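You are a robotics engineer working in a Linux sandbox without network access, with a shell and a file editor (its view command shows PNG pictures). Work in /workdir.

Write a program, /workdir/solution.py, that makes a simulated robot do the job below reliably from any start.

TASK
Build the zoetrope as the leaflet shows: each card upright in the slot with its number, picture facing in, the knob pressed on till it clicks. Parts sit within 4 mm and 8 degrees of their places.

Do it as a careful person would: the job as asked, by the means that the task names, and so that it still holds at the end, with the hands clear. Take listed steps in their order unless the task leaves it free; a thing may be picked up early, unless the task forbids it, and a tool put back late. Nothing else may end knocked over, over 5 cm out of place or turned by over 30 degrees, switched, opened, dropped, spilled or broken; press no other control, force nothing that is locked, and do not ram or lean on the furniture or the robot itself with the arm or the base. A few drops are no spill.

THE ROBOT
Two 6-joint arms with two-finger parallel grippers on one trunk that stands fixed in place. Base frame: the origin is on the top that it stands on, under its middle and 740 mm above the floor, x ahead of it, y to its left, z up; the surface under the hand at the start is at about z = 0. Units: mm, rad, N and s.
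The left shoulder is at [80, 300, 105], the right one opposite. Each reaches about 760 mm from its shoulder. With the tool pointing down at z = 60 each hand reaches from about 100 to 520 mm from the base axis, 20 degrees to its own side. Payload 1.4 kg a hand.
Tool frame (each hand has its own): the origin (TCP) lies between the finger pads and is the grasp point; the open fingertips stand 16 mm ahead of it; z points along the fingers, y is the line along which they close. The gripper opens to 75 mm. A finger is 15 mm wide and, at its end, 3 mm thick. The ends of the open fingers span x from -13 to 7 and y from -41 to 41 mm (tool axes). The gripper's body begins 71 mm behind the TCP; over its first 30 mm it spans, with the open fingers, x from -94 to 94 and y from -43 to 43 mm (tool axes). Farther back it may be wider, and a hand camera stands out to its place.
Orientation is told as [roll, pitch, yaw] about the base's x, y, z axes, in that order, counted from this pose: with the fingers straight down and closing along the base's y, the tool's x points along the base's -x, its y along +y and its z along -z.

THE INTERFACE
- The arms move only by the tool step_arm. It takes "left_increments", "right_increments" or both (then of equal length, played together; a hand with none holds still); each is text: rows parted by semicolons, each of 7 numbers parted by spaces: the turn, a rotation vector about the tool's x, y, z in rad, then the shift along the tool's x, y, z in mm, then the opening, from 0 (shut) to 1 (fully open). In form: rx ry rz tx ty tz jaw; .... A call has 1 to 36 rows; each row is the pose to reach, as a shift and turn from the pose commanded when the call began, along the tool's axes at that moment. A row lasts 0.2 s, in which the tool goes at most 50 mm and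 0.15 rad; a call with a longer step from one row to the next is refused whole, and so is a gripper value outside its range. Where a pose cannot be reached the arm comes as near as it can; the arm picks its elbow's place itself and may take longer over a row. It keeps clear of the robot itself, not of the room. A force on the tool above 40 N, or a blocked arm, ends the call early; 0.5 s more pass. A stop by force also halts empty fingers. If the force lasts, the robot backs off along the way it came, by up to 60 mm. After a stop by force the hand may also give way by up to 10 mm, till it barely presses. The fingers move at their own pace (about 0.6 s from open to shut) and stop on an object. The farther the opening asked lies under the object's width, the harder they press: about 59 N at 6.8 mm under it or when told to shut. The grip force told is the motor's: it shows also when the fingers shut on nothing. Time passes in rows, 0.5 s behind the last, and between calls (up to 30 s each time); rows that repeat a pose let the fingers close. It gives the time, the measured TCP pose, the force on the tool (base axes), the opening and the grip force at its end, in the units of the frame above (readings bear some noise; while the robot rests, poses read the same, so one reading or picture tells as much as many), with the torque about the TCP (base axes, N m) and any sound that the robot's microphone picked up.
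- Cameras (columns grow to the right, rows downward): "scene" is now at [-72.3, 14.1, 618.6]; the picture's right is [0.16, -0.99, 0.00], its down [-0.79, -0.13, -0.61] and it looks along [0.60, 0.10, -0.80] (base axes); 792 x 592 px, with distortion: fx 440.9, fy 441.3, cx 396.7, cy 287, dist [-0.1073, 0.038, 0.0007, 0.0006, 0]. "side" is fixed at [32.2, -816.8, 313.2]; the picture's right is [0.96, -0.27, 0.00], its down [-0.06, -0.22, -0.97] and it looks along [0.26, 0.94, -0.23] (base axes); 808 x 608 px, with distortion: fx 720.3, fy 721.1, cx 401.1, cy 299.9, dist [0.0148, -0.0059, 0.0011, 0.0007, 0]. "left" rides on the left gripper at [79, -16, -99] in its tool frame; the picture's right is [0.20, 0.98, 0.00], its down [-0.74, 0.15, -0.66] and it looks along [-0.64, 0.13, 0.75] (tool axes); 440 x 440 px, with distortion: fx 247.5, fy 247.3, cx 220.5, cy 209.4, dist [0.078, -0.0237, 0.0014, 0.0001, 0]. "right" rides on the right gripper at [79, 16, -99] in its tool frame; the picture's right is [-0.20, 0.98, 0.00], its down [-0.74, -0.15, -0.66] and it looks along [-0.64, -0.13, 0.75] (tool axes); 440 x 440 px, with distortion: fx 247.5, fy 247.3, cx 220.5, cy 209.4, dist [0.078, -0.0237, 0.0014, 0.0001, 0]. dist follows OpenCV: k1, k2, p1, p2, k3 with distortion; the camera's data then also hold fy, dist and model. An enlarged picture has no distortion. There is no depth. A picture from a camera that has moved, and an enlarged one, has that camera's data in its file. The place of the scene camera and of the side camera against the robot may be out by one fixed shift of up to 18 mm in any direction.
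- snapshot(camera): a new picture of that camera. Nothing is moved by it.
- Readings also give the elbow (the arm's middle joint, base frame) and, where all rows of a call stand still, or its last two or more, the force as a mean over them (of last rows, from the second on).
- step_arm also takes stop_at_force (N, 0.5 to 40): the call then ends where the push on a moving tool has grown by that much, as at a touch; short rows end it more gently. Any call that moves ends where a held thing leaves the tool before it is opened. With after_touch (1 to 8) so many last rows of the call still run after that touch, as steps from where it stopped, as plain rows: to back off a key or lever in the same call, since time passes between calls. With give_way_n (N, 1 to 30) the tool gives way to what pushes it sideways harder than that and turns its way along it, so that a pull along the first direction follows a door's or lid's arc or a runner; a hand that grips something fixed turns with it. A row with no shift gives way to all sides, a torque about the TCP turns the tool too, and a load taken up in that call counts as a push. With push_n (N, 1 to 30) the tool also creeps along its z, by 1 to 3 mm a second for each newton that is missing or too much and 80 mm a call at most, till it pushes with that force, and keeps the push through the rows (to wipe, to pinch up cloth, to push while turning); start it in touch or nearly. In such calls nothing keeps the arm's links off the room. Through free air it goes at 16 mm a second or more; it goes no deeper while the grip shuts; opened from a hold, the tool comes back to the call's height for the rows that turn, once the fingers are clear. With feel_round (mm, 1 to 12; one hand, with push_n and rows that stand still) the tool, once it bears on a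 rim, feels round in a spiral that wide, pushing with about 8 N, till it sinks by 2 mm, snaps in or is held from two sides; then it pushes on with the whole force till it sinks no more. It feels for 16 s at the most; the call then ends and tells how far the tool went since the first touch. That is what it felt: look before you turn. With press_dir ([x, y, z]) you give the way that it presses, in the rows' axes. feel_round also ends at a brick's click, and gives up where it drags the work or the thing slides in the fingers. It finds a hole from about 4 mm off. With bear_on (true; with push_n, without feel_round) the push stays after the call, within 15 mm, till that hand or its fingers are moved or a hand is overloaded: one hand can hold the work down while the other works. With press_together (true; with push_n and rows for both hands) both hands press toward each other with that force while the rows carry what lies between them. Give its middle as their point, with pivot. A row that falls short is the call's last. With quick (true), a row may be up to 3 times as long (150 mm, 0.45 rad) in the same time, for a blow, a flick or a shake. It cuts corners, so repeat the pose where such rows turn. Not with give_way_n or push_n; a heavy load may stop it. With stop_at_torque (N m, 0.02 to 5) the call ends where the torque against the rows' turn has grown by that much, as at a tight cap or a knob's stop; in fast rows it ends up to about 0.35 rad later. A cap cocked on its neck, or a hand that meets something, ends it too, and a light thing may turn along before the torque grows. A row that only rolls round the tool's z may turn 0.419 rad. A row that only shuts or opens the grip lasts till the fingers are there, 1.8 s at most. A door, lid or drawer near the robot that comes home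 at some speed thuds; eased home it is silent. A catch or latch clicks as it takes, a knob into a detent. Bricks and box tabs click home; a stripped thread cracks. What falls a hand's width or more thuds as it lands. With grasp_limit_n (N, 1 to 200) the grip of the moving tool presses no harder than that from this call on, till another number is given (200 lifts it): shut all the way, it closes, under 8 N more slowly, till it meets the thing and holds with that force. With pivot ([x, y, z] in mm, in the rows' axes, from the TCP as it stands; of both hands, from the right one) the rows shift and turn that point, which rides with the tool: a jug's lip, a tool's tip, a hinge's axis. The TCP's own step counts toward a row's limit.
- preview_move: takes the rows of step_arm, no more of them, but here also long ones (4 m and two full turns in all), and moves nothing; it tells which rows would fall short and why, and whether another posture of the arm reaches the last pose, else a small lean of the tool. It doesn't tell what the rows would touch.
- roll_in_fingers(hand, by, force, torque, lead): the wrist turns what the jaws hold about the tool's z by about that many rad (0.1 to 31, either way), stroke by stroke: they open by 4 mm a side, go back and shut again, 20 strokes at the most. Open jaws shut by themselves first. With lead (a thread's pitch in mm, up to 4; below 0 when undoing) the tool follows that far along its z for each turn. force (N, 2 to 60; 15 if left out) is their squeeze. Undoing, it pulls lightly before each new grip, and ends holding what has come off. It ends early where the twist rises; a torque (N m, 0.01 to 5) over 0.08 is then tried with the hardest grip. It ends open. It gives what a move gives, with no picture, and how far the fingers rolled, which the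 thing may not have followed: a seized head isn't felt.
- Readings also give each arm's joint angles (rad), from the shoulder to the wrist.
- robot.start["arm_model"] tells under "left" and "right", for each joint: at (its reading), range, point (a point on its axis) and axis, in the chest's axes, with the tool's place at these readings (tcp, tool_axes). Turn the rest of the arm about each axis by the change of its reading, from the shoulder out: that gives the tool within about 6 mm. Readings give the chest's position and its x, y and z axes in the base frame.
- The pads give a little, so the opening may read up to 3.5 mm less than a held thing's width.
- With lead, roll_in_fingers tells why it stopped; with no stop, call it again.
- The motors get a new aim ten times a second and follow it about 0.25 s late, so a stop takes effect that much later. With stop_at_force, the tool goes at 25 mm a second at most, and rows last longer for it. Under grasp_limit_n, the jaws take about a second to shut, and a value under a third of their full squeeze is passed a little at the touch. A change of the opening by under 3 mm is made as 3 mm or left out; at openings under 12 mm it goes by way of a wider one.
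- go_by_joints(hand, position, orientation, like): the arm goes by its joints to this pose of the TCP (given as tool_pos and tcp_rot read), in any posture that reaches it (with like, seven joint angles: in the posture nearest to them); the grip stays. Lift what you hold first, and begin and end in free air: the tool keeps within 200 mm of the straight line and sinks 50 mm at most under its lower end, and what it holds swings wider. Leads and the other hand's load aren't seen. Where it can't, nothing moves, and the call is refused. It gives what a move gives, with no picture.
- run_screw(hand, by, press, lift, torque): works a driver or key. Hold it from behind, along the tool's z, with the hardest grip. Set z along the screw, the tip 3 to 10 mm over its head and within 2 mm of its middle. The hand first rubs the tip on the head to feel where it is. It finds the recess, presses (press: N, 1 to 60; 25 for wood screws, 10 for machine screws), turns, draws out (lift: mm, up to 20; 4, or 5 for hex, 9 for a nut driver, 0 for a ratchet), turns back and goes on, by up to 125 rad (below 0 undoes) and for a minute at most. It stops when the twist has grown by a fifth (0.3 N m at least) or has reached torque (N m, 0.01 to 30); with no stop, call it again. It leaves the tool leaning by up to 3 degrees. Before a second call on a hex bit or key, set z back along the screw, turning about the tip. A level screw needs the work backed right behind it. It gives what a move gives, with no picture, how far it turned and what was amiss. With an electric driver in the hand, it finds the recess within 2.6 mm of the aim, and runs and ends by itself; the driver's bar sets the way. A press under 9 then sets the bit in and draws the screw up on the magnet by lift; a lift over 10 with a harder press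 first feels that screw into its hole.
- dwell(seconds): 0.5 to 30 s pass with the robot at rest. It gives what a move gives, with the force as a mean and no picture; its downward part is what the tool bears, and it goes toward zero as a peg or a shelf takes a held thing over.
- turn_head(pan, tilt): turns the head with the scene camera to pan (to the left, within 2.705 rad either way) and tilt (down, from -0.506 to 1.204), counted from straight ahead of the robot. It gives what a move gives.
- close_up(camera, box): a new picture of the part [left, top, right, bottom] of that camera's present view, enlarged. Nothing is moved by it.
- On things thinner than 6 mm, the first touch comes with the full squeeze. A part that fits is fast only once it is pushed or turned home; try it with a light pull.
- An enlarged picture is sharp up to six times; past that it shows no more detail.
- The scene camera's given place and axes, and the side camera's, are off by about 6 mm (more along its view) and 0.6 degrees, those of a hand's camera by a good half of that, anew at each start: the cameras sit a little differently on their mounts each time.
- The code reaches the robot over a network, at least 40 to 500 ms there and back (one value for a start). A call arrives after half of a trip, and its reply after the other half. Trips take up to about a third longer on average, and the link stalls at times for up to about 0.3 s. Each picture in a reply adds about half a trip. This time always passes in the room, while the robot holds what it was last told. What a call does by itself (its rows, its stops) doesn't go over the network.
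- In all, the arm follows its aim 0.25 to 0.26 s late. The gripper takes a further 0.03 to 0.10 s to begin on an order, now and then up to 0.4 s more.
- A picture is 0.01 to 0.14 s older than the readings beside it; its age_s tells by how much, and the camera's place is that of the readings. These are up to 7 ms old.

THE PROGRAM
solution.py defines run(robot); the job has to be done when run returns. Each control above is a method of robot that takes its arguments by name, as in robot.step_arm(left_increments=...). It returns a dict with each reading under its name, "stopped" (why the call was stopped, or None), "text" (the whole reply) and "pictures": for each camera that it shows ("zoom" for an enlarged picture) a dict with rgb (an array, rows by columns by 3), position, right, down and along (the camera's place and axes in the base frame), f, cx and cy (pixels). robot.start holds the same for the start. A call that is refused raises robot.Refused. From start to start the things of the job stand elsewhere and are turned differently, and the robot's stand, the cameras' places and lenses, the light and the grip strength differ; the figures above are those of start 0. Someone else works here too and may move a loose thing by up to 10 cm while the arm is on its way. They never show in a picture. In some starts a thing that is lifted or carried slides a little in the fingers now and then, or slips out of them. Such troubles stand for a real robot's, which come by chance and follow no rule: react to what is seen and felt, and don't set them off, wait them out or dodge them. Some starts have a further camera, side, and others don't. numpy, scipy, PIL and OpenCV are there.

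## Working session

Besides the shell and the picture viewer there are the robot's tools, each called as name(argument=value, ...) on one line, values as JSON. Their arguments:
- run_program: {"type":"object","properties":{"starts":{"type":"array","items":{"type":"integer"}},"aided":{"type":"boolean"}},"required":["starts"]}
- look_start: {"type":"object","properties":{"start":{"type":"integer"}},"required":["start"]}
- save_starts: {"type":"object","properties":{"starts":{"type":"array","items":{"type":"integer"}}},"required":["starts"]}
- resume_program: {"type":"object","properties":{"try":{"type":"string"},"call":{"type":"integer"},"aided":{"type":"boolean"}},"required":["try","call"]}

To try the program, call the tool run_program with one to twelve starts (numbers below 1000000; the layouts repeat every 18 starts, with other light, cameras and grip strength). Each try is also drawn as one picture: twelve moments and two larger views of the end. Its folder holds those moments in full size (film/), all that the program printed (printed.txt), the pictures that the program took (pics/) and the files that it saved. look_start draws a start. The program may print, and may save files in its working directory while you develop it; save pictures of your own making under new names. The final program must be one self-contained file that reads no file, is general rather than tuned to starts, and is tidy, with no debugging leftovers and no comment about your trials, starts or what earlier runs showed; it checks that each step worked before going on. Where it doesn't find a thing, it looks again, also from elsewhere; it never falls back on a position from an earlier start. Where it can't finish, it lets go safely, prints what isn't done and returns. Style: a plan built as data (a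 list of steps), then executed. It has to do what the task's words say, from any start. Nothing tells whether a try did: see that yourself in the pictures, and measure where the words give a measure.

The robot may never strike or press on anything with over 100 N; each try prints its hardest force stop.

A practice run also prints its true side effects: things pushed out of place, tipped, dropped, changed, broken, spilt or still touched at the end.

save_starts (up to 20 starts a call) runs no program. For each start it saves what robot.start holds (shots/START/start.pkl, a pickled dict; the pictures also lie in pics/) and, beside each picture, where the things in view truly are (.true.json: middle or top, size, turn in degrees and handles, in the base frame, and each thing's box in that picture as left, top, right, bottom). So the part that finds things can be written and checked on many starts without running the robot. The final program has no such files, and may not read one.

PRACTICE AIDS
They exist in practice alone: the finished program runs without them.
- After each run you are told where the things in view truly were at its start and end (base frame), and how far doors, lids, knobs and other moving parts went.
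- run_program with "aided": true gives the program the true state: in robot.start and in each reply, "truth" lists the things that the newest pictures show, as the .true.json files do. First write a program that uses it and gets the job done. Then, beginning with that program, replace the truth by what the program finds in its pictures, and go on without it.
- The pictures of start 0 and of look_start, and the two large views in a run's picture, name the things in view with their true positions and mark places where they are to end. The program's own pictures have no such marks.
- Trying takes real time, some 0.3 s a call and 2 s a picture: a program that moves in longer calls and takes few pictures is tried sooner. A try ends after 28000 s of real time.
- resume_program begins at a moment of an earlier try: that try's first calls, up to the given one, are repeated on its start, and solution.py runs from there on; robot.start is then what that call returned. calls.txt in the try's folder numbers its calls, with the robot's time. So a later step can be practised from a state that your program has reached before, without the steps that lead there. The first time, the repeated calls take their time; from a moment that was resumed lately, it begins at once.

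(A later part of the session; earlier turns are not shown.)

```bash
cd /workdir && cat src/h_plan.py src/g_eyes.py
```

```text
# ---------------------------------------------------------------- choosing grasps

LEANS = np.radians([-30, -20, -10, 0, 10, 15, 20, 25, 30, 35, 40, 45, 55, 60, 65, 75, 90, 105, 120])
ROUND = [spun(k * math.pi / 12) for k in range(24)]
BACK = frame(None, -40 * EZ)


@dataclass
class Grasp:
    name: str
    side: str
    tool: np.ndarray            # the hand's frame in the part's
    goal: np.ndarray = None     # where the part is taken to
    cost: float = 0.0
    turned_over: bool = False
    presses: bool = False       # the fingers are shut and only bear on the part

    @property
    def width(self):
        return round(np.abs(self.tool[:2, 1]) @ (CARD_THICK, CARD_WIDTH), 1) if self.name in CARDS else PARTS[self.name].width

    @property
    def by_edges(self):
        return self.name in CARDS and self.width > 20

    @property
    def opening(self):
        return 0.0 if self.presses else self.width + (9 if self.by_edges else 15)


def cheapest(grasps):
    return min((grasp for grasp in grasps if grasp.cost < math.inf), key=lambda grasp: grasp.cost, default=None)


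def grip_frame(height, lean):
    R = tool_axes(0, lean)
    return frame(R, EZ * height - R @ PAD)


def any_grasps(name, side, pose):
    """Grasps of a fallen card. Those of its lower end cost less, since they leave its top free for the other hand."""
    for turn, angle, (height, way) in product(ROUND[6::12], np.radians(range(-90, 91, 15)), ((13, math.pi), (49, 0))):
        yield Grasp(name, side, turn @ grip_frame(height, way + angle), cost=height / 8)
    s = math.copysign(1, pose[2, 0])
    slope = math.atan2(s * pose[2, 1], s * pose[2, 0])
    rolls = {round(share * slope, 1) for share in (0, 0.5, 1) if abs(share * slope) < 0.7}
    for turn, lean, roll, height in product(ROUND[::12], np.radians(range(-72, 73, 12)), rolls, range(7, 56, 8)):
        tool = spun(roll) @ frame(rot(EY * s * math.pi / 2), EZ * height) @ turn @ grip_frame(0, lean)
        reach = CARD_THICK / 2 + CARD_WIDTH / 2 * abs(math.sin(roll)) + apply(grip_frame(0, lean), FINGERTIP)[:, 2].min()
        cost = 3 + 8 * lean ** 2 + 5 * roll ** 2 + abs(height - 15) / 10 + 3 * (height > 25)
        yield Grasp(name, side, frame(None, -s * reach * spun(roll)[:3, 0]) @ tool, cost=cost)


def presses_on(name, side, pose):
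    """Ways to bear with the fingertips on the upper face of a fallen card."""
    for turn, (lean, aside) in product(ROUND[::2], ((0, 0), (0.3, 0), (-0.3, 0), (-0.6, 0), (0, 0.5), (0, -0.5))):
        R = turn[:3, :3] @ rot(EX * aside) @ tool_axes(0, lean)
        tip = min(FINGERTIP @ R.T, key=lambda corner: corner[2]) if lean else R @ FINGERTIP.mean(0)
        for point in block([math.copysign(CARD_THICK / 2, pose[2, 0])], (-10, 0, 10), (8, 20, 31, 42, 54)):
            cost = 5 * (lean ** 2 + aside ** 2) + abs(point[1]) / 6 + abs(point[2] - CARD_HEIGHT / 2) / 15
            yield Grasp(name, side, inv(pose) @ frame(R, apply(pose, point) - tip), cost=cost, presses=True)


def free_length(name, tool):
    """How far over a held part's foot the spindle may reach without meeting the hand."""
    heights = np.arange(0, 150, 2.0)
    X = apply(inv(tool), np.outer(heights, EZ))
    return heights[np.min([solid.distance(X) for solid in hand_shape(PARTS[name].width).solids], 0) < 6].min(initial=150)


class Planner(Finder):
    """Chooses hands, grasps and places to put things."""

    def __init__(self, robot):
        super().__init__(robot)
        self.failed_grasps = []

    def slot(self, name):
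        return self.at("disc") @ SLOTS[name]

    def spindle_over(self, point):
        """How far the spindle reaches over a point; nothing unless the point is on its axis."""
        x, y, z = apply(inv(self.at("stand")), point)
        return max(SPINDLE_TIP - z, 0.0) if math.hypot(x, y) < 12 else 0.0

    def strain(self, side, T, width, cloud):
        """How awkward a pose is for a hand; infinite where it can't be taken."""
        q = self.belief.joints_for(side, T)
        if joint_margin(q) < 0.05 or q[2] < 0.6:
            return math.inf
        bodies = self.arm_bodies(side, q, width)[:4]
        rooms = (gap(bodies, cloud, 20) - 1, self.own_room(side, q, width) / 4, self.headroom(bodies[1:]) / 3 - 2)
        if min(rooms) <= 0 or self.headroom(bodies[:1]) < -1.2:
            return math.inf
        posture = 0.15 / joint_margin(q) + 0.3 / (q[2] - 0.5) + 0.6 * q[4] ** 2 + 0.3 * q[5] ** 2
        return posture + sum(3 / room for room in rooms) + 0.5 * max(0.7 - self.headroom(bodies[:1], 5), 0)

    def rater(self, but=()):
        """A function for the strain of a grasp with its part at a pose and on the way down to it; it remembers its answers."""
        cloud, known = self.obstacles(("board", *but)), {}

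        def rate(grasp, pose, rise):
            T = pose @ grasp.tool
            key = (grasp.side, rise, (T[:3].round(2) + 0.0).tobytes())
            if key not in known:
                known[key] = self.strain(grasp.side, raised(T, rise), grasp.opening, cloud)
                if known[key] < math.inf:
                    known[key] += self.strain(grasp.side, T, grasp.opening, cloud)
            return known[key]
        return rate

    def cost_to_take(self, grasp, pose, rate):
        T = pose @ grasp.tool
        if T[2, 2] > -0.6:
            return math.inf
        failed = [F for side, F in self.failed_grasps if side == grasp.side and math.dist(T[:3, 3], F[:3, 3]) < 40]
        return grasp.cost + rate(grasp, pose, 40) + 25 * T[2, 1] ** 2 * (not grasp.presses) + sum(2 + 3 * (stride(T, F) < 60) for F in failed)

    def best_goal(self, grasp, goals, rate):
        """The cost of the easiest of a held part's allowed end poses, and that pose."""
        spindle = self.spindle_over(goals[0][:3, 3])
        drop = max(4.0, spindle - free_length(grasp.name, grasp.tool)) if spindle else 0.0
        rise = round(spindle - drop + 20) if spindle else 35
        return min(((rate(grasp, raised(goal, drop), rise) + drop / 15, goal) for goal in goals), key=lambda option: option[0])

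    def choose(self, name, goals, start=None, rate=None):
        """The best grasp by which a part gets to one of the goals, or None. A held part has only its present grasp."""
        part, grasps, ends = PARTS[name], [], {}
        rate = rate or self.rater([name])
        if self.holder(name):
            grasp = Grasp(name, self.holder(name), inv(self.belief.place[name]))
            grasp.cost, grasp.goal = self.best_goal(grasp, goals, rate)
            return cheapest([grasp])
        start = self.at(name) if start is None else start
        for side, over, lean, turn in product(self.empty_hands(), {False, part.reversible}, LEANS, ROUND[6::12] if name in CARDS else ROUND):
            grasp = Grasp(name, side, turn @ grip_frame(part.grip, lean), cost=2 * lean ** 2, turned_over=over)
            grasp.cost = self.cost_to_take(grasp, start @ other_way_up(name) if over else start, rate)
            if grasp.cost < math.inf:
                key = (side, lean) if len(goals) == len(ROUND) else len(ends)
                if key not in ends:
                    cost, goal = self.best_goal(grasp, goals, rate)
                    ends[key] = (cost, goal @ turn)
                grasps.append(replace(grasp, cost=grasp.cost + ends[key][0], goal=ends[key][1] @ inv(turn)))
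        return cheapest(grasps)

    def choose_any(self, name):
        """The best grasp of a fallen card, to be handed on."""
        rate, pose = self.rater([name]), self.at(name)
        grasps = (grasp for side in self.empty_hands() for grasp in any_grasps(name, side, pose))
        return cheapest(replace(grasp, cost=self.cost_to_take(grasp, pose, rate), goal=raised(pose, 60)) for grasp in grasps)

    def choose_drag(self, name):
        """How to draw a fallen card more into the open with the fingertips, or None."""
        pose, rate = self.at(name), self.rater([name])
        corners, cloud = apply(pose, ANY_CARD.solids[0].corners), self.obstacles([name, "board"])
        shadow, ground = Solid([(x, y, z) for x, y, _ in corners for z in (-999, 999)]), corners[:, 2].min()
        cloud = cloud[(shadow.distance(cloud) < 130) & (cloud[:, 2] > ground + 3)]
        low = cloud[cloud[:, 2] < ground + 14]

        def room(shift):
            way = [shadow.distance(low - share * shift).min(initial=2) for share in np.linspace(0, 1, 12)]
            return (shadow.distance(cloud - shift) - 0.3 * (cloud[:, 2] - ground)).min(initial=25) + 3 * (min(way) - way[0])

        presses = (grasp for side in self.empty_hands() for grasp in presses_on(name, side, pose))
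        presses = sorted((replace(grasp, cost=self.cost_to_take(grasp, pose, rate)) for grasp in presses), key=lambda grasp: grasp.cost)
        shifts = np.vstack([circle(far, 0, 24) for far in (25, 45, 65)])
        for shift in sorted(shifts, key=lambda shift: norm(shift) / 20 - room(shift))[:16]:
            way = [frame(None, share * shift) @ pose for share in (0.25, 0.5, 0.75, 1)]
            grasp = cheapest(replace(g, cost=g.cost + max(rate(g, T, 0) for T in way), goal=way[-1]) for g in presses[:40])
            if grasp and grasp.cost < 30:
                return grasp
        return None

    def turnings(self, name):
        """For each way that the disc may be turned: a card's slot (as a list of goals), the card's pose, and the rater of grasps."""
        now, cases = self.belief.place["disc"], []
        for turn in ROUND:
            self.belief.place["disc"] = now @ turn
            cases.append(([self.slot(name)], self.at(name), self.rater([name])))
        self.belief.place["disc"] = now
        return cases

    def meeting(self, name):
        """How the other hand takes a held card so that it can bring it to its slot; the grasp's goal is where the hands meet."""
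        giver, rate, turnings = self.holder(name), self.rater([name]), self.turnings(name)
        given, taker = Grasp(name, giver, inv(self.belief.place[name])), other(giver)
        fingers, takes, options = points_of((given.tool, shape) for shape in (hand_shape(given.opening), self.arms[giver].camera)), [], []
        for turn, lean in product(ROUND[6::12], LEANS):
            take = Grasp(name, taker, turn @ grip_frame(PARTS[name].grip, lean))
            apart = gap([(take.tool, hand_shape(take.opening)), (take.tool, self.arms[taker].camera)], fingers)
            if apart > 8:
                takes.append(replace(take, cost=min(self.best_goal(take, goals, onward)[0] for goals, _, onward in turnings) + 30 / apart))
        takes = sorted(takes, key=lambda take: take.cost)[:6]
        for point in block((230, 320), (-160, 0, 160), (170, 260)):
            risk = point[2] / 100 + 3 * (math.dist(point[:2], self.at("stand")[:2, 3]) < 150)
            for swing, lean, roll in product((-0.5, 0, 0.5), (0, 0.5, 1, 1.5), (-1.6, -0.8, 0, 0.8, 1.6)):
                pose = frame(tool_axes(bearing(point - FOOT[giver]) + swing, lean) @ rot(EZ * roll), point) @ inv(given.tool)
                options += [replace(take, cost=take.cost + risk + rate(given, pose, 0) + rate(take, pose, 0), goal=pose)
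                            for take in takes if joint_margin(self.belief.joints_for(taker, pose @ take.tool @ BACK)) > 0.15]
        for take in sorted((take for take in options if take.cost < math.inf), key=lambda take: take.cost):
            first, second = (self.arm_bodies(g.side, self.belief.joints_for(g.side, take.goal @ g.tool)) for g in (given, take))
            if min(gap(first[2:], points_of(second)), gap(second[2:], points_of(first))) > 35:
                return take
        return None

    def free_spots(self, name):
        """Some level places with room about them, in easy reach."""
        radius, X = PARTS[name].shape.radius, apply(self.at("board"), block(range(-240, 160, 20), range(-400, 401, 20), [0]))
        X = X[self.floor(X, radius + 15) == self.floor(X, -radius - 15)] * (1, 1, 0)
        room = cKDTree(self.obstacles([name, "board"])[:, :2]).query(X[:, :2])[0] - radius
        reach = np.min([np.linalg.norm((X - foot)[:, :2], axis=1) for foot in FOOT.values()], 0)
        cost = 0.6 * np.abs(reach - 290) + 0.1 * np.linalg.norm(X - self.at(name)[:3, 3], axis=1) - np.minimum(room, 90)
        spots = []
        for k in np.argsort(cost):
            if len(spots) < 4 and room[k] > 20 and all(math.dist(X[k], spot) > 90 for spot in spots):
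                spots.append(X[k])
        return spots

    def lying_at(self, name, spot, R=np.eye(3)):
        """The poses of a part that lies at a spot in an attitude, turned any way."""
        return [self.lay(name, turn[:3, :3] @ R, spot, spot + 1000 * EZ) for turn in ROUND]

    def detour(self, name, goals):
        """A grasp that takes a part to a free spot, upright if it can be, from where it can be taken to a goal."""
        spots = self.free_spots(name)
        for spot in spots:
            grasp = self.choose(name, self.lying_at(name, spot))
            if grasp and self.choose(name, goals, grasp.goal):
                return grasp
        for spot in spots:
            grasps = filter(None, (self.choose(name, [T]) for T in self.lying_at(name, spot, self.at(name)[:3, :3])[::2]))
            options = [(grasp.cost + onward.cost, grasp) for grasp in grasps for onward in [self.choose(name, goals, grasp.goal)] if onward]
            if options:
                return min(options, key=lambda option: option[0])[1]
        return None

    def watch_from(self, side, point, busy):
        """Puts a hand where its camera sees a point from beside the other hand, and is clear of its `busy` poses."""
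        worker = other(side)
        postures = [q for q in (self.belief.joints_for(worker, T) for T in busy) if q is not None]
        postures += [(a + b) / 2 for a, b in zip(postures, postures[1:])]
        arm = points_of(body for q in (None, *postures) for body in self.arm_bodies(worker, q))
        cloud, mount = self.obstacles(["board"]), self.belief.place[side + " camera"]
        own_view = bearing(point - apply(busy[-1], self.belief.place[worker + " camera"][:3, 3]))

        def cost(T):
            strain, sight = self.strain(side, T, FULL_OPENING, cloud), point - apply(T, mount[:3, 3])
            if strain == math.inf or not 0.95 < unit(sight) @ (T @ mount)[:3, 2]:
                return math.inf
            apart = gap(self.arm_bodies(side, self.belief.joints_for(side, T))[:4], arm, 100)
            angle = abs(wrap(bearing(sight) - own_view, math.pi))
            return strain / 2 + (100 / max(apart, 1)) ** 2 + 2 * (angle - 1.15) ** 2 + norm(sight) / 200 - 2 * unit(sight)[2]

        outward = bearing(point - FOOT[side])
        poses = [self.viewpoint(side, point, outward + turn, dip, far)
                 for turn, dip, far in product((-0.6, -0.3, 0, 0.3, 0.6), (0.35, 0.55), (290, 350, 420))]
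        best = min(poses, key=cost)
        if cost(best) > 14:
            self.park(side)
        elif cost(self.at(side)) > cost(best) + 0.8 or math.dist(self.at(side + " camera")[:3, 3], point) < 260:
            self.travel(side, best, FULL_OPENING)


# ---------------------------------------------------------------- keeping known things in sight

class Eyes(Rig):
    """Takes pictures and corrects the belief by the outlines that they show."""

    def picture(self, camera, X=None, margin=0.0):
        """A new view, enlarged to hold the points X with a margin (mm) where that pays."""
        K, dist, size = self.lenses[camera]
        if X is not None:
            Y = apply(inv(self.at(camera + " camera")), X)
            depth = np.maximum(Y[:, 2:], 30)
            xy = np.clip(np.vstack([(Y[:, :2] + s * margin) / depth for s in (-1, 1)]), -1.1, 1.1)
            uv = cv2.projectPoints(np.insert(xy, 2, 1, axis=1), np.zeros(3), np.zeros(3), K, dist)[0][:, 0].clip(0, size)
            half = size * max(1 / 6, (np.ptp(uv, axis=0) / size).max()) / 2
            if half[0] < 0.45 * size[0]:
                middle = np.clip((uv.min(0) + uv.max(0)) / 2, half, size - half)
                box = [int(v) for v in (*(middle - half), *(middle + half))]
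                return View(self.robot.close_up(camera=camera, box=box)["pictures"]["zoom"], camera)
        return View(self.robot.snapshot(camera=camera)["pictures"][camera], camera)

    def screens(self, camera, name=None):
        """All that may hide a thing from a camera, or be mirrored in a glossy card, as (frame in the camera's, shape, margin)."""
        mirrored = (HOLDER, PARTS["disc"].shape) if name in CARDS and name in self.belief.shape and tilt(self.at(name)) < 0.6 else ()
        screens = [(T, body, 6.0 if body in mirrored else 1.0) for T, body in self.things((name, "board"))]
        for side in SIDES:
            hand, *rest = self.arm_bodies(side)
            screens += [(*hand, 1.0 if side in (camera, self.belief.parent.get(name)) else 4.0)] * (name != side)
            screens += [(*body, 4.0) for body in rest[2 * (side == camera):]]
        eye = inv(self.at(camera + " camera"))
        return [(eye @ T, body, grow) for T, body, grow in screens]

    def visibility(self, camera, name, shape):
        """A function that tells which points of a thing, at a pose in the camera's frame, nothing else hides."""
        screens = self.screens(camera, name)
        middles = np.array([apply(T, body.middle) for T, body, _ in screens])
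        radii = np.array([body.radius + grow + shape.radius for _, body, grow in screens])

        def visible(M, P):
            aim, seen = apply(M, shape.middle), np.ones(len(P), bool)
            apart = np.linalg.norm(middles - np.clip(middles @ aim / (aim @ aim), 0, 1)[:, None] * aim, axis=1)
            for T, body, grow in (screens[k] for k in np.flatnonzero(apart < radii)):
                X, eye = apply(inv(T) @ M, P), inv(T)[:3, 3]
                for solid in body.solids:
                    seen &= ~solid.hides(X, eye, grow)
            return seen
        return visible

    def in_view(self, view, name):
        """The share of a thing that a view should show."""
        M, shape = self.belief.between(view.camera + " camera", name)[0], self.belief.shape[name]
        return (view.shows(view.pixels(apply(M, shape.cloud))) & self.visibility(view.camera, name, shape)(M, shape.cloud)).mean()

    def facing(self, camera, name):
        """How squarely a camera sees a card's front or back, 0 to 1."""
        return abs(unit(self.belief.between(name, camera + " camera")[0][:3, 3] - PARTS[name].shape.middle)[0])

    def match(self, view, name, shape, guesses=(np.eye(4),), slack=0):
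        """The best match of a thing's outline from some guessed moves of it, with that guess and the match's noise."""
        M, J = self.belief.between(view.camera + " camera", name)
        visible, options = self.visibility(view.camera, name, shape), []

        def outline(pose):
            edges = shape.outline(inv(pose)[:3, 3])
            seen = visible(pose, edges[0])
            return [column[seen] for column in edges]

        for guess in guesses:
            eye, size = inv(M @ guess)[:3, 3], min(shape.radius, 80)
            far, A, rates = math.dist(eye, shape.middle), adjoint(pointing(shape.middle, eye)), adjoint(inv(guess)) @ J
            noise = A @ doubt_of(0.002 + 0.12 / size, (0.08 + far / 4000, 0.08 + far / 4000, 0.2 + 0.14 * far / size)) @ A.T
            found = match_outline(view, M @ guess, rates @ self.belief.P @ rates.T + noise + slack, outline)
            if found and found.count >= 16 and found.surprise < 40:
                options.append((found, guess, noise))
        return max(options, key=lambda option: option[0].merit, default=(None, None, None))

    def adopt(self, view, name, found, guess, noise, slack=0):
        self.belief.shift(name, guess, slack)
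        self.belief.learn(self.belief.between(view.camera + " camera", name)[1], found.information, found.pull, noise)

    def slippage(self, name):
        """The doubt that a slide between the pads leaves about a held part."""
        A = adjoint(inv(self.belief.place[name]) @ frame(None, PAD))
        return A @ doubt_of((0.02, 0.07, 0.02), (4, 0.4, 4)) @ A.T

    def leeway(self, name):
        """How a part may have moved unnoticed: some guesses, and the doubt about each."""
        parent = self.belief.parent[name]
        if parent in SIDES:
            pads = inv(self.belief.place[name]) @ frame(None, PAD)
            return [pads @ frame(rot(EY * turn)) @ inv(pads) for turn in (0, -0.15, 0.15, -0.33, 0.33)], 1.5 * self.slippage(name)
        if parent == "stand":
            return [frame()], doubt_of((0.02, 0.02, 0.03), (0.5, 0.5, 8))
        if parent == "disc":
            return [frame(rot(EX * turn)) for turn in (0, -0.2, 0.2)], doubt_of(0.06, (1, 2, 5))
        return [frame()], doubt_of(0.05, (8, 8, 2))

    def sight(self, view, name, least=0.36, may_have_moved=True):
        """Corrects the belief by a thing's outline in a view. Gives how well that fits (0..1), and 0 if it isn't there."""
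        shape = hand_shape(self.arms[name].width) if name in SIDES else self.belief.shape[name]
        found, guess, noise = self.match(view, name, shape)
        slack, others, contrast = 0, [], 0.75 if shape.pattern else 1.0
        if found and shape.pattern:
            turn, fit = pattern_turn(view, found.M, shape.pattern, self.visibility(view.camera, name, shape))
            turn = wrap(turn, PARTS[name].period)
            if fit > 0.5 and abs(turn) > 0.025:
                others.append(([spun(turn + found.step[2])], doubt_of((0, 0, 0.03), 0), 0.0))
        telling = self.facing(view.camera, name) > 0.2 if name in CARDS else self.belief.parent[name] not in SIDES.keys() - {view.camera}
        fits = found and found.score > 0.7 * contrast and found.surprise < 14
        if name in PARTS and name != "stand" and may_have_moved and telling and not fits:
            others.append((*self.leeway(name), 0.1))
        for guesses, doubt, lead in others:
            second, *rest = self.match(view, name, shape, guesses, doubt)
            plain = second and second.count > (70 if name in CARDS else 40) and second.closure > 0.45
            if plain and second.merit - lead > max(0.4, found.merit if found else 0):
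                found, (guess, noise), slack = second, rest, doubt
        if not found or found.score < least * contrast:
            return 0.0
        self.adopt(view, name, found, guess, noise, slack)
        return found.score

    def view_of(self, camera, *names, frame_by=None):
        X = points_of((self.at(name), self.belief.shape[name]) for name in names) if frame_by is None else frame_by
        return self.picture(camera, X, 8 + 3 * max(self.belief.deviation(camera + " camera", name) for name in names))

    def look(self, camera, *names, frame_by=None):
        """Takes one picture of some things and gives the names of those that it shows."""
        view = self.view_of(camera, *names, frame_by=frame_by)
        return [name for name in names if self.sight(view, name)]

    def take_bearings(self, camera):
        """A wide view, in which the camera has checked its own place by known things."""
        view = self.picture(camera)
        marks = [name for name in ("ring", "disc", *CARDS) if camera in SIDES and name in self.belief.shape and not self.holder(name)]
        for name in ["stand", "board"] + [name for name in marks if self.in_view(view, name) > 0.6][:4]:
            if name in self.belief.shape:
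                self.sight(view, name, 0.6)
        return view
```

```bash
cd /workdir && sed -n 1,330p src/i_job.py
```

```text
# ---------------------------------------------------------------- taking and putting down

GRIP_FORCE, LIGHT_GRIP = 40, 8


class Handler(Planner):
    """Picks parts up and lets them go, and gets back to a safe state after trouble."""

    def lose(self, name, why):
        side = self.holder(name)
        if side:
            self.arms[side].held = None
            self.belief.attach(name, "board")
        self.belief.shape.pop(name, None)
        self.last_seen[name] = self.at(name)[:3, 3]
        raise Trouble(f"the {name} {why}")

    def miss(self, name, why):
        """Gives up on a part's place, unless it is in a hand, where `recover` checks on it."""
        if self.holder(name):
            raise Trouble(f"the {name} {why}")
        self.lose(name, why)

    def rise(self, side, height, **options):
        """Lifts a hand, and at least far enough for it and its load to be off the spindle."""
        held = self.arms[side].held
        spindle = self.spindle_over(self.at(held)[:3, 3] if held else apply(self.at(side), PAD))
        self.line(side, raised(self.at(side), max(height, spindle + 14)), **options)

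    def stand_by(self, side, busy):
        self.watch_from(other(side), apply(self.at("stand"), EZ * 110), busy)

    def reach_round(self, grasp, seen_by):
        """Brings the open fingers round a part, by sight. False if the part isn't there."""
        name, side, fingers = grasp.name, grasp.side, hand_shape(grasp.opening)
        _, across, ahead = (self.at(name) @ grasp.tool)[:3, :3].T
        away = -ahead if self.holder(name) else unit(EZ - across[2] * across)

        def over(height):
            T = self.at(name) @ grasp.tool
            return frame(None, away * (height + np.clip(0.7 - self.headroom([(T, fingers)]), 0, 2.5))) @ T

        pads = apply(over(0), PAD)
        body = apply(self.at(name), np.vstack([circle(PARTS[name].width / 2, z) for z in (0, PARTS[name].height)]))
        clear = max(((body - pads) @ away).max(), self.spindle_over(pads)) + 11
        self.travel(side, over(clear + 18), grasp.opening)
        idle = max(self.reply[side + "_ft_force"][2], 0)
        for stage in range(5):
            if name not in self.look(side, *seen_by, frame_by=None if "disc" in seen_by else apply(self.at(name), PARTS[name].shape.cloud)):
                return False
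            miss = (np.abs(apply(inv(self.at(side)) @ over(0), PAD) - PAD) / (2.0, 1.5, 3.0 if grasp.width == CARD_THICK else 1.3)).max()
            last = stage == 4 or self.reply[side + "_ft_force"][2] > idle + 9
            if miss < 1 + 1.5 * last:
                return True
            if last or self.headroom([(over(0), fingers)]) < -1:
                raise Trouble(f"the fingers don't get round the {name} that way")
            if stage:
                self.line(side, over(0), pace=12 if miss > 5 else 5, free=False)
            elif self.belief.deviation(side, name) < 2.5:
                self.line(side, over(clear), over(0), pace=14, free=False)
            else:
                self.line(side, over(clear), pace=14)

    def reach_for(self, grasp):
        name = grasp.name
        if not self.reach_round(grasp, ["disc", name] if self.belief.parent[name] == "disc" else [name, "board"]):
            self.miss(name, "is not where it was")

    def take(self, grasp):
        """Shuts a hand on a part."""
        name, side, belief = grasp.name, grasp.side, self.belief
        self.reach_for(grasp)
        if grasp.by_edges:
            self.line(side, raised(self.at(name) @ grasp.tool, -2), pace=3, free=False, rest=2)
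        self.grip(side, 0, grasp_limit_n=LIGHT_GRIP if grasp.by_edges else GRIP_FORCE)
        if abs(self.arms[side].width + 1.2 - grasp.width) > min(3, grasp.width / 2):
            self.miss(name, "was missed")
        giver, self.arms[side].held = self.holder(name), name
        belief.attach(name, side)
        belief.loosen(name, doubt_of(0.04, 1.0) * (6 if grasp.by_edges else 1))
        if giver:
            self.open_hand(giver)

    def pick(self, name, grasp):
        if not grasp:
            self.last_seen[name] = self.at(name)[:3, 3]
            raise Trouble(f"the {name} lies where no hand can take it")
        side = grasp.side
        if grasp.turned_over:
            self.belief.shift(name, other_way_up(name))
        self.failed_grasps.append((side, self.at(name) @ grasp.tool))
        self.stand_by(side, [raised(T, rise) @ grasp.tool for T, rise in ((self.at(name), 0), (self.at(name), 60), (grasp.goal, 100), (grasp.goal, 0))])
        self.take(grasp)
        low = self.at(side)
        self.rise(side, 30, pace=14, free=False, rest=0)
        self.check_hold(side)
        if grasp.width != CARD_THICK and not self.look(side, name):
            self.line(side, raised(low, 2), pace=10, free=False)
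            self.lose(name, "doesn't show in the fingers")
        self.failed_grasps.pop()

    def drag(self, grasp):
        """Draws a fallen card along under the fingertips; where it ends has to be seen afresh."""
        name, side = grasp.name, grasp.side
        shift = (grasp.goal - self.at(name))[:3, 3]
        self.failed_grasps.append((side, self.at(name) @ grasp.tool))
        self.park(other(side))
        self.reach_for(grasp)
        start = raised(self.at(name) @ grasp.tool, -4)
        sink = apply(self.at(name) @ grasp.tool, FINGERTIP)[:, 2].min() - apply(self.at(name), ANY_CARD.cloud)[:, 2].min() - CARD_THICK
        self.last_seen[name] = self.at(name)[:3, 3] + shift
        self.line(side, start, frame(None, shift - min(sink, 7) * EZ) @ start, pace=4, free=False)
        self.rise(side, 45, pace=14, free=False)

    def hand_over(self, name):
        """Passes a card to the other hand, which takes it by its top. If that can't be, it is laid in the open to be taken anew."""
        giver, grasp = self.holder(name), self.meeting(name)
        if not grasp:
            return self.set_aside(giver)
        self.park(grasp.side)
        self.travel(giver, self.hand_for(giver, grasp.goal))
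        self.belief.loosen(name, self.slippage(name))
        for camera in (giver, "scene"):
            self.look(camera, name)
        self.take(grasp)
        self.line(giver, self.at(giver) @ BACK, pace=14, free=False)
        self.check_hold(grasp.side)
        self.park(giver)

    def check_hold(self, side):
        name = self.arms[side].held
        if self.arms[side].width < min(PARTS[name].width - 2, 12):
            self.lose(name, "is not in the fingers")

    def hand_for(self, side, goal):
        return goal @ inv(self.belief.place[self.arms[side].held])

    def carry(self, side, *goals, **options):
        self.line(side, *(self.hand_for(side, goal) for goal in goals), **options)

    def open_hand(self, side):
        self.arms[side].held = None
        self.grip(side, min(self.arms[side].width + 13, FULL_OPENING))

    def let_go(self, side, parent, T, doubt):
        self.belief.put(self.arms[side].held, parent, T, doubt)
        self.open_hand(side)
        self.rise(side, 30, pace=20, rest=1, free=False)

    def put_down(self, side, goal):
        name = self.arms[side].held
        self.travel(side, self.hand_for(side, raised(goal, 28)))
        self.check_hold(side)
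        self.sight(self.take_bearings(side), name, 0.5)
        self.look("scene", name)
        self.carry(side, raised(goal, 14), raised(goal, -1 - min(self.belief.deviation("board", name), 4)), pace=7, free=False)
        self.let_go(side, "board", inv(self.at("board")) @ goal, doubt_of(0.03, 4))
        if not self.look(side, name):
            self.lose(name, "didn't stay where it was put")

    def set_aside(self, side):
        """Puts a held part down on a free spot, in the way that it rests best."""
        name = self.arms[side].held
        hanging = DOWN @ self.belief.place[name][:3, :3]
        resting = [rot(EY * s * math.pi / 2) for s in (-1, 1)] if name in CARDS else [np.eye(3)]
        for R, spot in product((*resting, hanging), self.free_spots(name)):
            grasp = self.choose(name, self.lying_at(name, spot, R))
            if grasp:
                return self.put_down(side, grasp.goal)
        raise Trouble(f"there is no room to put the {name} down")

    def fetch(self, name, goals):
        """Gets a part into a hand in a way that suits one of the goals, and gives that grasp."""
        for _ in range(4):
            if name in self.last_seen:
                self.find(name)
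            grasp = self.choose(name, goals)
            if grasp:
                if not self.holder(name):
                    self.pick(name, grasp)
                return grasp
            if self.holder(name):
                self.set_aside(self.holder(name))
            else:
                grasp = self.detour(name, goals)
                self.pick(name, grasp)
                self.put_down(grasp.side, grasp.goal)
        raise Trouble(f"the {name} won't lie so that it can be taken")

    def recover(self):
        """Opens empty fingers and draws back a hand that is among the things, so that a step can begin again."""
        for side in sorted(SIDES, key=lambda side: bool(self.arms[side].held)):
            arm = self.arms[side]
            with suppress(Trouble):
                if arm.held:
                    self.check_hold(side)
            with suppress(Trouble, self.robot.Refused):
                if not arm.held and arm.jaw == 0:
                    self.open_hand(side)
                if math.dist(*(self.at(hand)[:3, 3] for hand in SIDES)) < 80:
                    self.line(side, self.at(side) @ BACK, pace=14, free=False)
                elif self.room(side, self.belief.joints[side], self.obstacles([arm.held]), arm.width) < 25:
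                    self.rise(side, 35, pace=14, free=False)
            with suppress(self.robot.Refused):
                if not arm.in_step:
                    self.take_aim(side)

    def free_hands(self):
        for side in SIDES:
            if self.arms[side].held:
                self.set_aside(side)

    def withdraw(self):
        for side in sorted(SIDES, key=lambda side: -self.at(side)[2, 3]):
            with suppress(Trouble):
                self.park(side)
        for side in SIDES:
            self.park(side)


# ---------------------------------------------------------------- the steps

MOUTH = DISC_TOP - SLOT_FLOOR
IN_SLOT, ON_SEAT = doubt_of((0.04, 0.04, 0.02), (0.3, 1.2, 1.0)), doubt_of((0.01, 0.01, 0.05), (0.3, 0.3, 2.5))


class Builder(Handler):
    """The steps of the job. Each checks its result, and can be run again after trouble."""

    def __init__(self, robot):
        super().__init__(robot)
        self.disturbed = set()

    def wake(self):
        """Clears the view, and finds how each hand's camera sits by its own fingers."""
        for side, arm in self.arms.items():
            self.take_aim(side, 40)
            for jaw in (FULL_OPENING, 16):
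                if jaw != arm.jaw:
                    self.park(side, jaw=jaw)
                self.sight(self.picture(side, apply(self.at(side), hand_shape(arm.width).rows[:, :3]), 10), side, 0.45)

    def calibrate(self):
        """Ties each arm to the board by a look at the stand."""
        point = apply(self.at("stand"), EZ * 110)
        for side in SIDES:
            cloud = points_of(self.things(["board"]) + self.arm_bodies(other(side)))
            poses = [self.viewpoint(side, point, bearing(point - FOOT[side]), dip, far) for dip in (0.45, 0.6) for far in (330, 400, 470)]
            self.travel(side, min(poses, key=lambda T: self.strain(side, T, FULL_OPENING, cloud) + max(130 - T[2, 3], 0)), FULL_OPENING)
            if "stand" not in self.look(side, "stand", "board"):
                raise Trouble(f"the {side} camera doesn't see the stand")

    def find_parts(self):
        chart = self.chart("scene")
        for name in ("disc", "ring", "collar", "sleeve", "knob", "washer"):
            if name not in self.belief.shape:
                self.find(name, chart)
                chart = self.chart("scene") if PARTS[name].patch > 50 else chart

    def misfit(self, name, goal):
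        """How far a part's foot is off a goal, in the goal's axes."""
        return (inv(goal) @ self.at(name))[:3, 3]

    def fell_into_place(self, name, parent, T, doubt):
        """Whether a part that went missing over its place is seen in it."""
        if name not in self.last_seen or math.dist(self.last_seen[name][:2], (self.at(parent) @ T)[:2, 3]) > 10:
            return False
        self.belief.put(name, parent, T, doubt, PARTS[name].shape)
        for camera in CAMERAS:
            view = self.view_of(camera, parent, name)
            if self.sight(view, parent) and self.sight(view, name, 0.65):
                del self.last_seen[name]
                return True
        del self.belief.shape[name]
        return False

    # The parts on the spindle

    def on_spindle(self, turn, height):
        return self.at("stand") @ raised(spun(turn), height)

    def seat_of(self, name):
        return raised(spun(bearing(self.belief.between("stand", name)[0][:3, 0])), PARTS[name].seat)

    def gauge(self, name, side, wide=False):
        """Where a part's foot is against the stand's, seen from two or three sides."""
        X = apply(self.at(name), PARTS[name].shape.cloud)
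        X = np.vstack([X, apply(self.at("stand"), np.outer((0 if PARTS[name].patch > 50 else 90, SPINDLE_TIP), EZ))])
        below, seen = STACK[:STACK.index(name)][2:], []
        for camera in (side, other(side), "scene"):
            if name not in seen or self.belief.deviation("stand", name) > 0.45 + 0.5 * wide:
                seen += self.look(camera, "stand", *below, name, frame_by=None if wide else X)
        if name not in seen:
            self.miss(name, "is not to be seen at the spindle")
        return self.misfit(name, self.at("stand"))

    def lower_onto_spindle(self, name):
        """Fetches a part and takes it down the spindle as far as the hand has room. Gives that hand."""
        part = PARTS[name]
        spokes = bearing(self.belief.place["disc"][:3, 0]) + np.arange(3) * part.period
        turns = spokes if name == "ring" else [bearing(turn[:3, 0]) for turn in ROUND]
        grasp = self.fetch(name, [self.on_spindle(turn, part.seat) for turn in turns])
        side, turn, entry = grasp.side, bearing((inv(self.at("stand")) @ grasp.goal)[:3, 0]), SPINDLE_TIP - part.recess
        self.travel(side, self.hand_for(side, self.on_spindle(turn, SPINDLE_TIP + 20)))
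        self.stand_by(side, [self.hand_for(side, grasp.goal)])
        self.check_hold(side)
        self.belief.loosen(name, doubt_of(0.02, 0.5))
        self.gauge(name, side, wide=True)
        for attempt in range(5):
            for _ in range(4):
                self.carry(side, self.on_spindle(turn, entry + 3), pace=7, rest=2)
                if norm(self.gauge(name, side)[:2]) < 1.0:
                    break
            inside = max(entry - 10, part.seat + 3)
            self.carry(side, self.on_spindle(turn, inside), pace=3.5, free=False, rest=1 + 2 * bool(attempt), press=min(attempt, 2) * 1.5)
            if self.gauge(name, side)[2] < max(entry - 5, inside + 3):
                break
        else:
            raise Trouble(f"the {name} doesn't go on the spindle")
        low = max(part.seat + 3, SPINDLE_TIP - free_length(name, inv(self.belief.place[name])))
        if inside - low > 45:
            self.carry(side, self.on_spindle(turn, low + 25), pace=14, free=False, rest=1)
            self.gauge(name, side)
        self.carry(side, self.on_spindle(turn, low), pace=8, free=False)
        return side

    def check_seat(self, name, side):
        if abs(self.gauge(name, side, wide=True)[2] - PARTS[name].seat) > 2.5:
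```

```bash
cd /workdir && sed -n 330,600p src/i_job.py
```

```text
        if abs(self.gauge(name, side, wide=True)[2] - PARTS[name].seat) > 2.5:
            raise Trouble(f"the {name} is not down on its seat")

    def thread(self, name):
        side = min(SIDES, key=lambda side: math.dist(self.at(side)[:3, 3], self.at(name)[:3, 3]))
        if not self.fell_into_place(name, "stand", self.seat_of(name), ON_SEAT):
            side = self.lower_onto_spindle(name)
            self.let_go(side, "stand", self.seat_of(name), ON_SEAT)
        self.check_seat(name, side)

    def clicked(self):
        return "snap" in self.heard or "click" in self.heard

    def press_on(self, name):
        if self.clicked() and self.belief.parent[name] == "stand":
            return
        self.heard = ""
        self.fell_into_place(name, "stand", raised(self.seat_of(name), 3), ON_SEAT)
        side = self.lower_onto_spindle(name)
        home = self.belief.joints_for(side, raised(self.at(side), PARTS[name].seat - self.misfit(name, self.at("stand"))[2]))
        with suppress(Trouble):
            for press in np.arange(2, 15, 1.5):
                if not self.clicked() and norm(self.reply[side + "_ft_force"]) < 33:
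                    self.drive(side, [home], free=False, press=press, start=home)
        with suppress(Trouble):
            self.drive(side, [home], free=False, start=home)
        self.let_go(side, "stand", self.seat_of(name), ON_SEAT)
        self.check_seat(name, side)
        if not self.clicked():
            raise Trouble(f"the {name} didn't click")

    # The cards

    def cards_in_disc(self):
        return [name for name in CARDS if self.belief.parent[name] == "disc" and name not in self.last_seen]

    def turn_disc(self, angle):
        """Turns the disc by its hub."""
        for _ in range(6):
            if abs(angle) < 0.14:
                return
            stroke, rate = angle / math.ceil(abs(angle) / 2.2), self.rater([arm.held for arm in self.arms.values()])
            grasps = [Grasp("disc", side, turn @ grip_frame(30, lean)) for side, lean, turn in product(self.empty_hands(), LEANS[3:12], ROUND)]
            for stroke in (stroke, stroke / 2, stroke / 4):
                grasp = cheapest(replace(g, cost=sum(rate(g, self.at("disc") @ spun(a), 95) for a in (0, stroke))) for g in grasps)
                if grasp and grasp.cost < 14:
                    break
            if not grasp:
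                break
            side, tool = grasp.side, grasp.tool
            self.stand_by(side, [self.at("disc") @ spun(a) @ tool for a in (0, stroke, stroke / 2)])
            if not self.reach_round(grasp, ["disc", "sleeve"]):
                break
            self.grip(side, 0, grasp_limit_n=15)
            start = self.belief.place["disc"]
            self.line(side, *(self.at("disc") @ spun(a) @ tool for a in np.linspace(0, stroke, 12)[1:]), pace=38, free=False, rest=2)
            self.grip(side, grasp.opening)
            self.belief.shift("disc", spun(stroke), doubt_of((0.003, 0.003, 0.06), 0))
            self.look(side, "disc", "sleeve")
            self.line(side, raised(self.at("disc") @ tool, 85), pace=25, rest=1, free=False)
            self.look(side, "disc", "sleeve")
            angle = wrap(angle - bearing((inv(start) @ self.belief.place["disc"])[:3, 0]))
        raise Trouble("the disc can't be turned")

    def bring_slot_round(self, name):
        """Turns the disc, unless a card goes in easily as it stands, so that it and the next few do. False if no turn helps."""
        count, grasp = len(ROUND), self.choose(name, [self.slot(name)])
        if grasp and grasp.cost < 8:
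            return True
        grasps = [self.choose(name, *case) for case in self.turnings(name)]
        costs = np.array([grasp.cost if grasp else math.inf for grasp in grasps])
        easy = costs < costs.min() + 2.0
        if easy.any() and costs[0] > costs.min() + 3.5:
            def run_of(k):
                following = [(k - 2 * step) % count for step in range(min(4, len(CARDS) - CARDS.index(name)))]
                return np.cumprod(easy[following]).sum() - 0.02 * np.minimum(costs[following], 20).sum() - 0.02 * min(k, count - k)
            self.turn_disc(wrap(max(range(count), key=run_of) * 2 * math.pi / count))
        return easy.any()

    def fetch_card(self, name):
        """Gets a card into a hand by its top, and its slot within that hand's reach."""
        for _ in range(8):
            if name in self.last_seen:
                self.find(name)
            held = self.holder(name) and Grasp(name, self.holder(name), inv(self.belief.place[name]))
            if not (held and (held.by_edges or apply(held.tool, PAD)[2] < 35)) and self.bring_slot_round(name):
                break
            if held:
                self.hand_over(name)
                continue
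            grasp = self.choose_any(name)
            drag = (not grasp or grasp.cost > 17) and self.choose_drag(name)
            if drag:
                self.drag(drag)
            else:
                self.pick(name, grasp)
        else:
            raise Trouble(f"the {name} can't be got hold of")
        grasp = self.choose(name, [self.slot(name)])
        if not grasp:
            raise Trouble(f"the slot of the {name} is out of reach")
        if self.holder(name):
            self.stand_by(grasp.side, [raised(grasp.goal, rise) @ grasp.tool for rise in (100, 0)])
        else:
            self.pick(name, grasp)
        return grasp.side

    def see_cards(self, names, spin, least_facing=0.2):
        """Looks at the disc and some cards with every camera, those that face a card first. Gives the cards that are plainly missing."""
        self.belief.loosen("disc", doubt_of((0.002, 0.002, spin), 0))
        views = [self.view_of(camera, "disc", *names) for camera in CAMERAS]
        views, missing = [view for view in views if self.sight(view, "disc")], []
        for name in names:
            worth = {view: self.facing(view.camera, name) * self.in_view(view, name) ** 2 for view in views}
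            useful, fit = [view for view in views if self.facing(view.camera, name) >= least_facing], 0.0
            for view in sorted(useful, key=worth.get, reverse=True):
                fit = max(fit, self.sight(view, name, 0.45, may_have_moved=fit < 0.7))
            if not fit and any(self.in_view(view, name) > 0.6 for view in useful):
                missing.append(name)
        return missing

    def insert(self, name):
        self.disturbed |= {card for card in CARDS if math.dist(SLOTS[card][:3, 3], SLOTS[name][:3, 3]) < 2.5 * CARD_WIDTH}
        side, belief = self.fetch_card(name), self.belief

        def near(out, up):
            return self.slot(name) @ frame(None, (out, 0, up))

        def gauge(spin):
            self.check_hold(side)
            belief.loosen(name, 0.05 * self.slippage(name))
            self.see_cards([name], spin)
            return self.misfit(name, self.slot(name))

        self.travel(side, self.hand_for(side, near(24, MOUTH + 20)))
        self.stand_by(side, [self.hand_for(side, near(0, 0))])
        self.check_hold(side)
        belief.loosen(name, self.slippage(name))
        if self.see_cards([name], 0.02, 0):
            raise Trouble(f"the {name} is not to be seen at its slot")
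        way = [near(7, MOUTH + 4)]
        for _ in range(3):
            for _ in range(4):
                self.carry(side, *way, near(0, MOUTH + 2.5), pace=7, rest=2)
                way, off = [], gauge(0.01)
                if norm(off[:2]) > 4.5:
                    raise Trouble(f"the {name} is not over its slot")
                if (np.abs(off[:2]) < (1.2, 0.9)).all():
                    break
            self.carry(side, near(0, 0.5), pace=2.5, free=False, rest=1)
            height = gauge(0.04)[2]
            if 4 < height < MOUTH - 2:
                self.carry(side, near(0, 0.5), pace=2.5, free=False, rest=3, press=1)
                height = gauge(0.04)[2]
            if height < 4:
                return self.let_go(side, "disc", SLOTS[name], IN_SLOT)
            way = [raised(self.at(name), 3)]
        raise Trouble(f"the {name} doesn't go into its slot")

    def skew(self, name):
        """How far a card in the disc is from standing right, as a share of what will pass."""
        corners = block([0], (-CARD_WIDTH / 2, CARD_WIDTH / 2), (0, CARD_HEIGHT))
        return np.abs((apply(inv(SLOTS[name]) @ self.belief.place[name], corners) - corners) / (6.0, 3.4, 3.0)).max()

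    def suspects(self, names):
        """Those of some cards that seem askew in their slots, and those that seem to be gone."""
        for name in names:
            self.belief.put(name, "disc", SLOTS[name], IN_SLOT)
        missing = self.see_cards(names, 0.03) if names else []
        return [name for name in names if self.skew(name) > 1], missing

    def askew_cards(self):
        """Looks at the cards that a hand has been near, and from close by at any that seem wrong. Gives those that are askew."""
        askew, missing = self.suspects([name for name in self.cards_in_disc() if name in self.disturbed])
        self.disturbed = {*askew, *missing}
        for name in askew + missing:
            self.go_to_see(name)
            askew, missing = self.suspects([name])
            if missing:
                self.lose(name, "is not in its slot")
            if not askew:
                self.disturbed.remove(name)
        return sorted(self.disturbed)

    def room_over_slot(self, name):
        others = [apply(self.belief.place[card], PARTS[card].shape.cloud) for card in self.cards_in_disc() if card != name]
        return min((gap([(SLOTS[name], PARTS[name].shape)], cloud, 1.0) for cloud in others), default=1.0)

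    def stand_cards(self, *names):
        """Stands some cards in their slots, and stands up again any that are pushed askew."""
        for _ in range(len(names) + 4):
            for name in names:
                self.fell_into_place(name, "disc", SLOTS[name], IN_SLOT)
            wrong = self.askew_cards() + [name for name in names if name not in self.cards_in_disc()]
            if not wrong:
                return
            self.insert(max(wrong, key=lambda name: (self.room_over_slot(name), bool(self.holder(name)))))
        raise Trouble("the cards don't stay upright")

    def check_cards(self):
        self.disturbed = set(CARDS)
        self.stand_cards(*CARDS)

    def check_whole(self):
        self.disturbed = set(CARDS)
        wrong = self.askew_cards()
        wrong += [name for name in ("disc", "ring", "knob") if abs(self.gauge(name, "left", wide=True)[2] - PARTS[name].seat) > 3]
        if wrong:
            raise Trouble(f"out of place: {', '.join(wrong)}")


# ---------------------------------------------------------------- the plan

@dataclass(frozen=True)
class Step:
    aim: str
    action: callable
    arguments: tuple = ()
    attempts: int = 8
    made_up_later: bool = False


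PLAN = [
    Step("clear the view and check the hands' cameras", Builder.wake),
    Step("find the stand and the board", Builder.find_board),
    Step("find and read the cards", Builder.find_cards),
    Step("find the other parts", Builder.find_parts),
    Step("look at the stand with each hand", Builder.calibrate),
    *(Step(f"put the {name} on the spindle", Builder.thread, (name,)) for name in ("collar", "disc", "sleeve")),
    *(Step(f"stand {name} in its slot", Builder.stand_cards, (name,), attempts=5, made_up_later=True) for name in CARDS),
    Step("see that all the cards stand in their slots", Builder.check_cards),
    *(Step(f"put the {name} on the spindle", Builder.thread, (name,)) for name in ("ring", "washer")),
    Step("press the knob on till it clicks", Builder.press_on, ("knob",)),
    Step("check the finished zoetrope", Builder.check_whole, attempts=2),
]
LET_GO = Step("put down what the hands hold", Builder.free_hands, attempts=4)
WITHDRAW = Step("take the hands clear", Builder.withdraw, attempts=4)


def carry_out(builder, step):
    for _ in range(step.attempts):
        try:
            step.action(builder, *step.arguments)
            return True
        except (Trouble, builder.robot.Refused) as trouble:
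            print(f"{step.aim}: {trouble}")
            builder.recover()
    return False


def run(robot):
    builder = Builder(robot)
    for k, step in enumerate(PLAN):
        if not carry_out(builder, step):
            carry_out(builder, LET_GO)
            if not step.made_up_later:
                print("Not done: " + "; ".join(step.aim for step in PLAN[k:]))
                break
    carry_out(builder, WITHDRAW)
```

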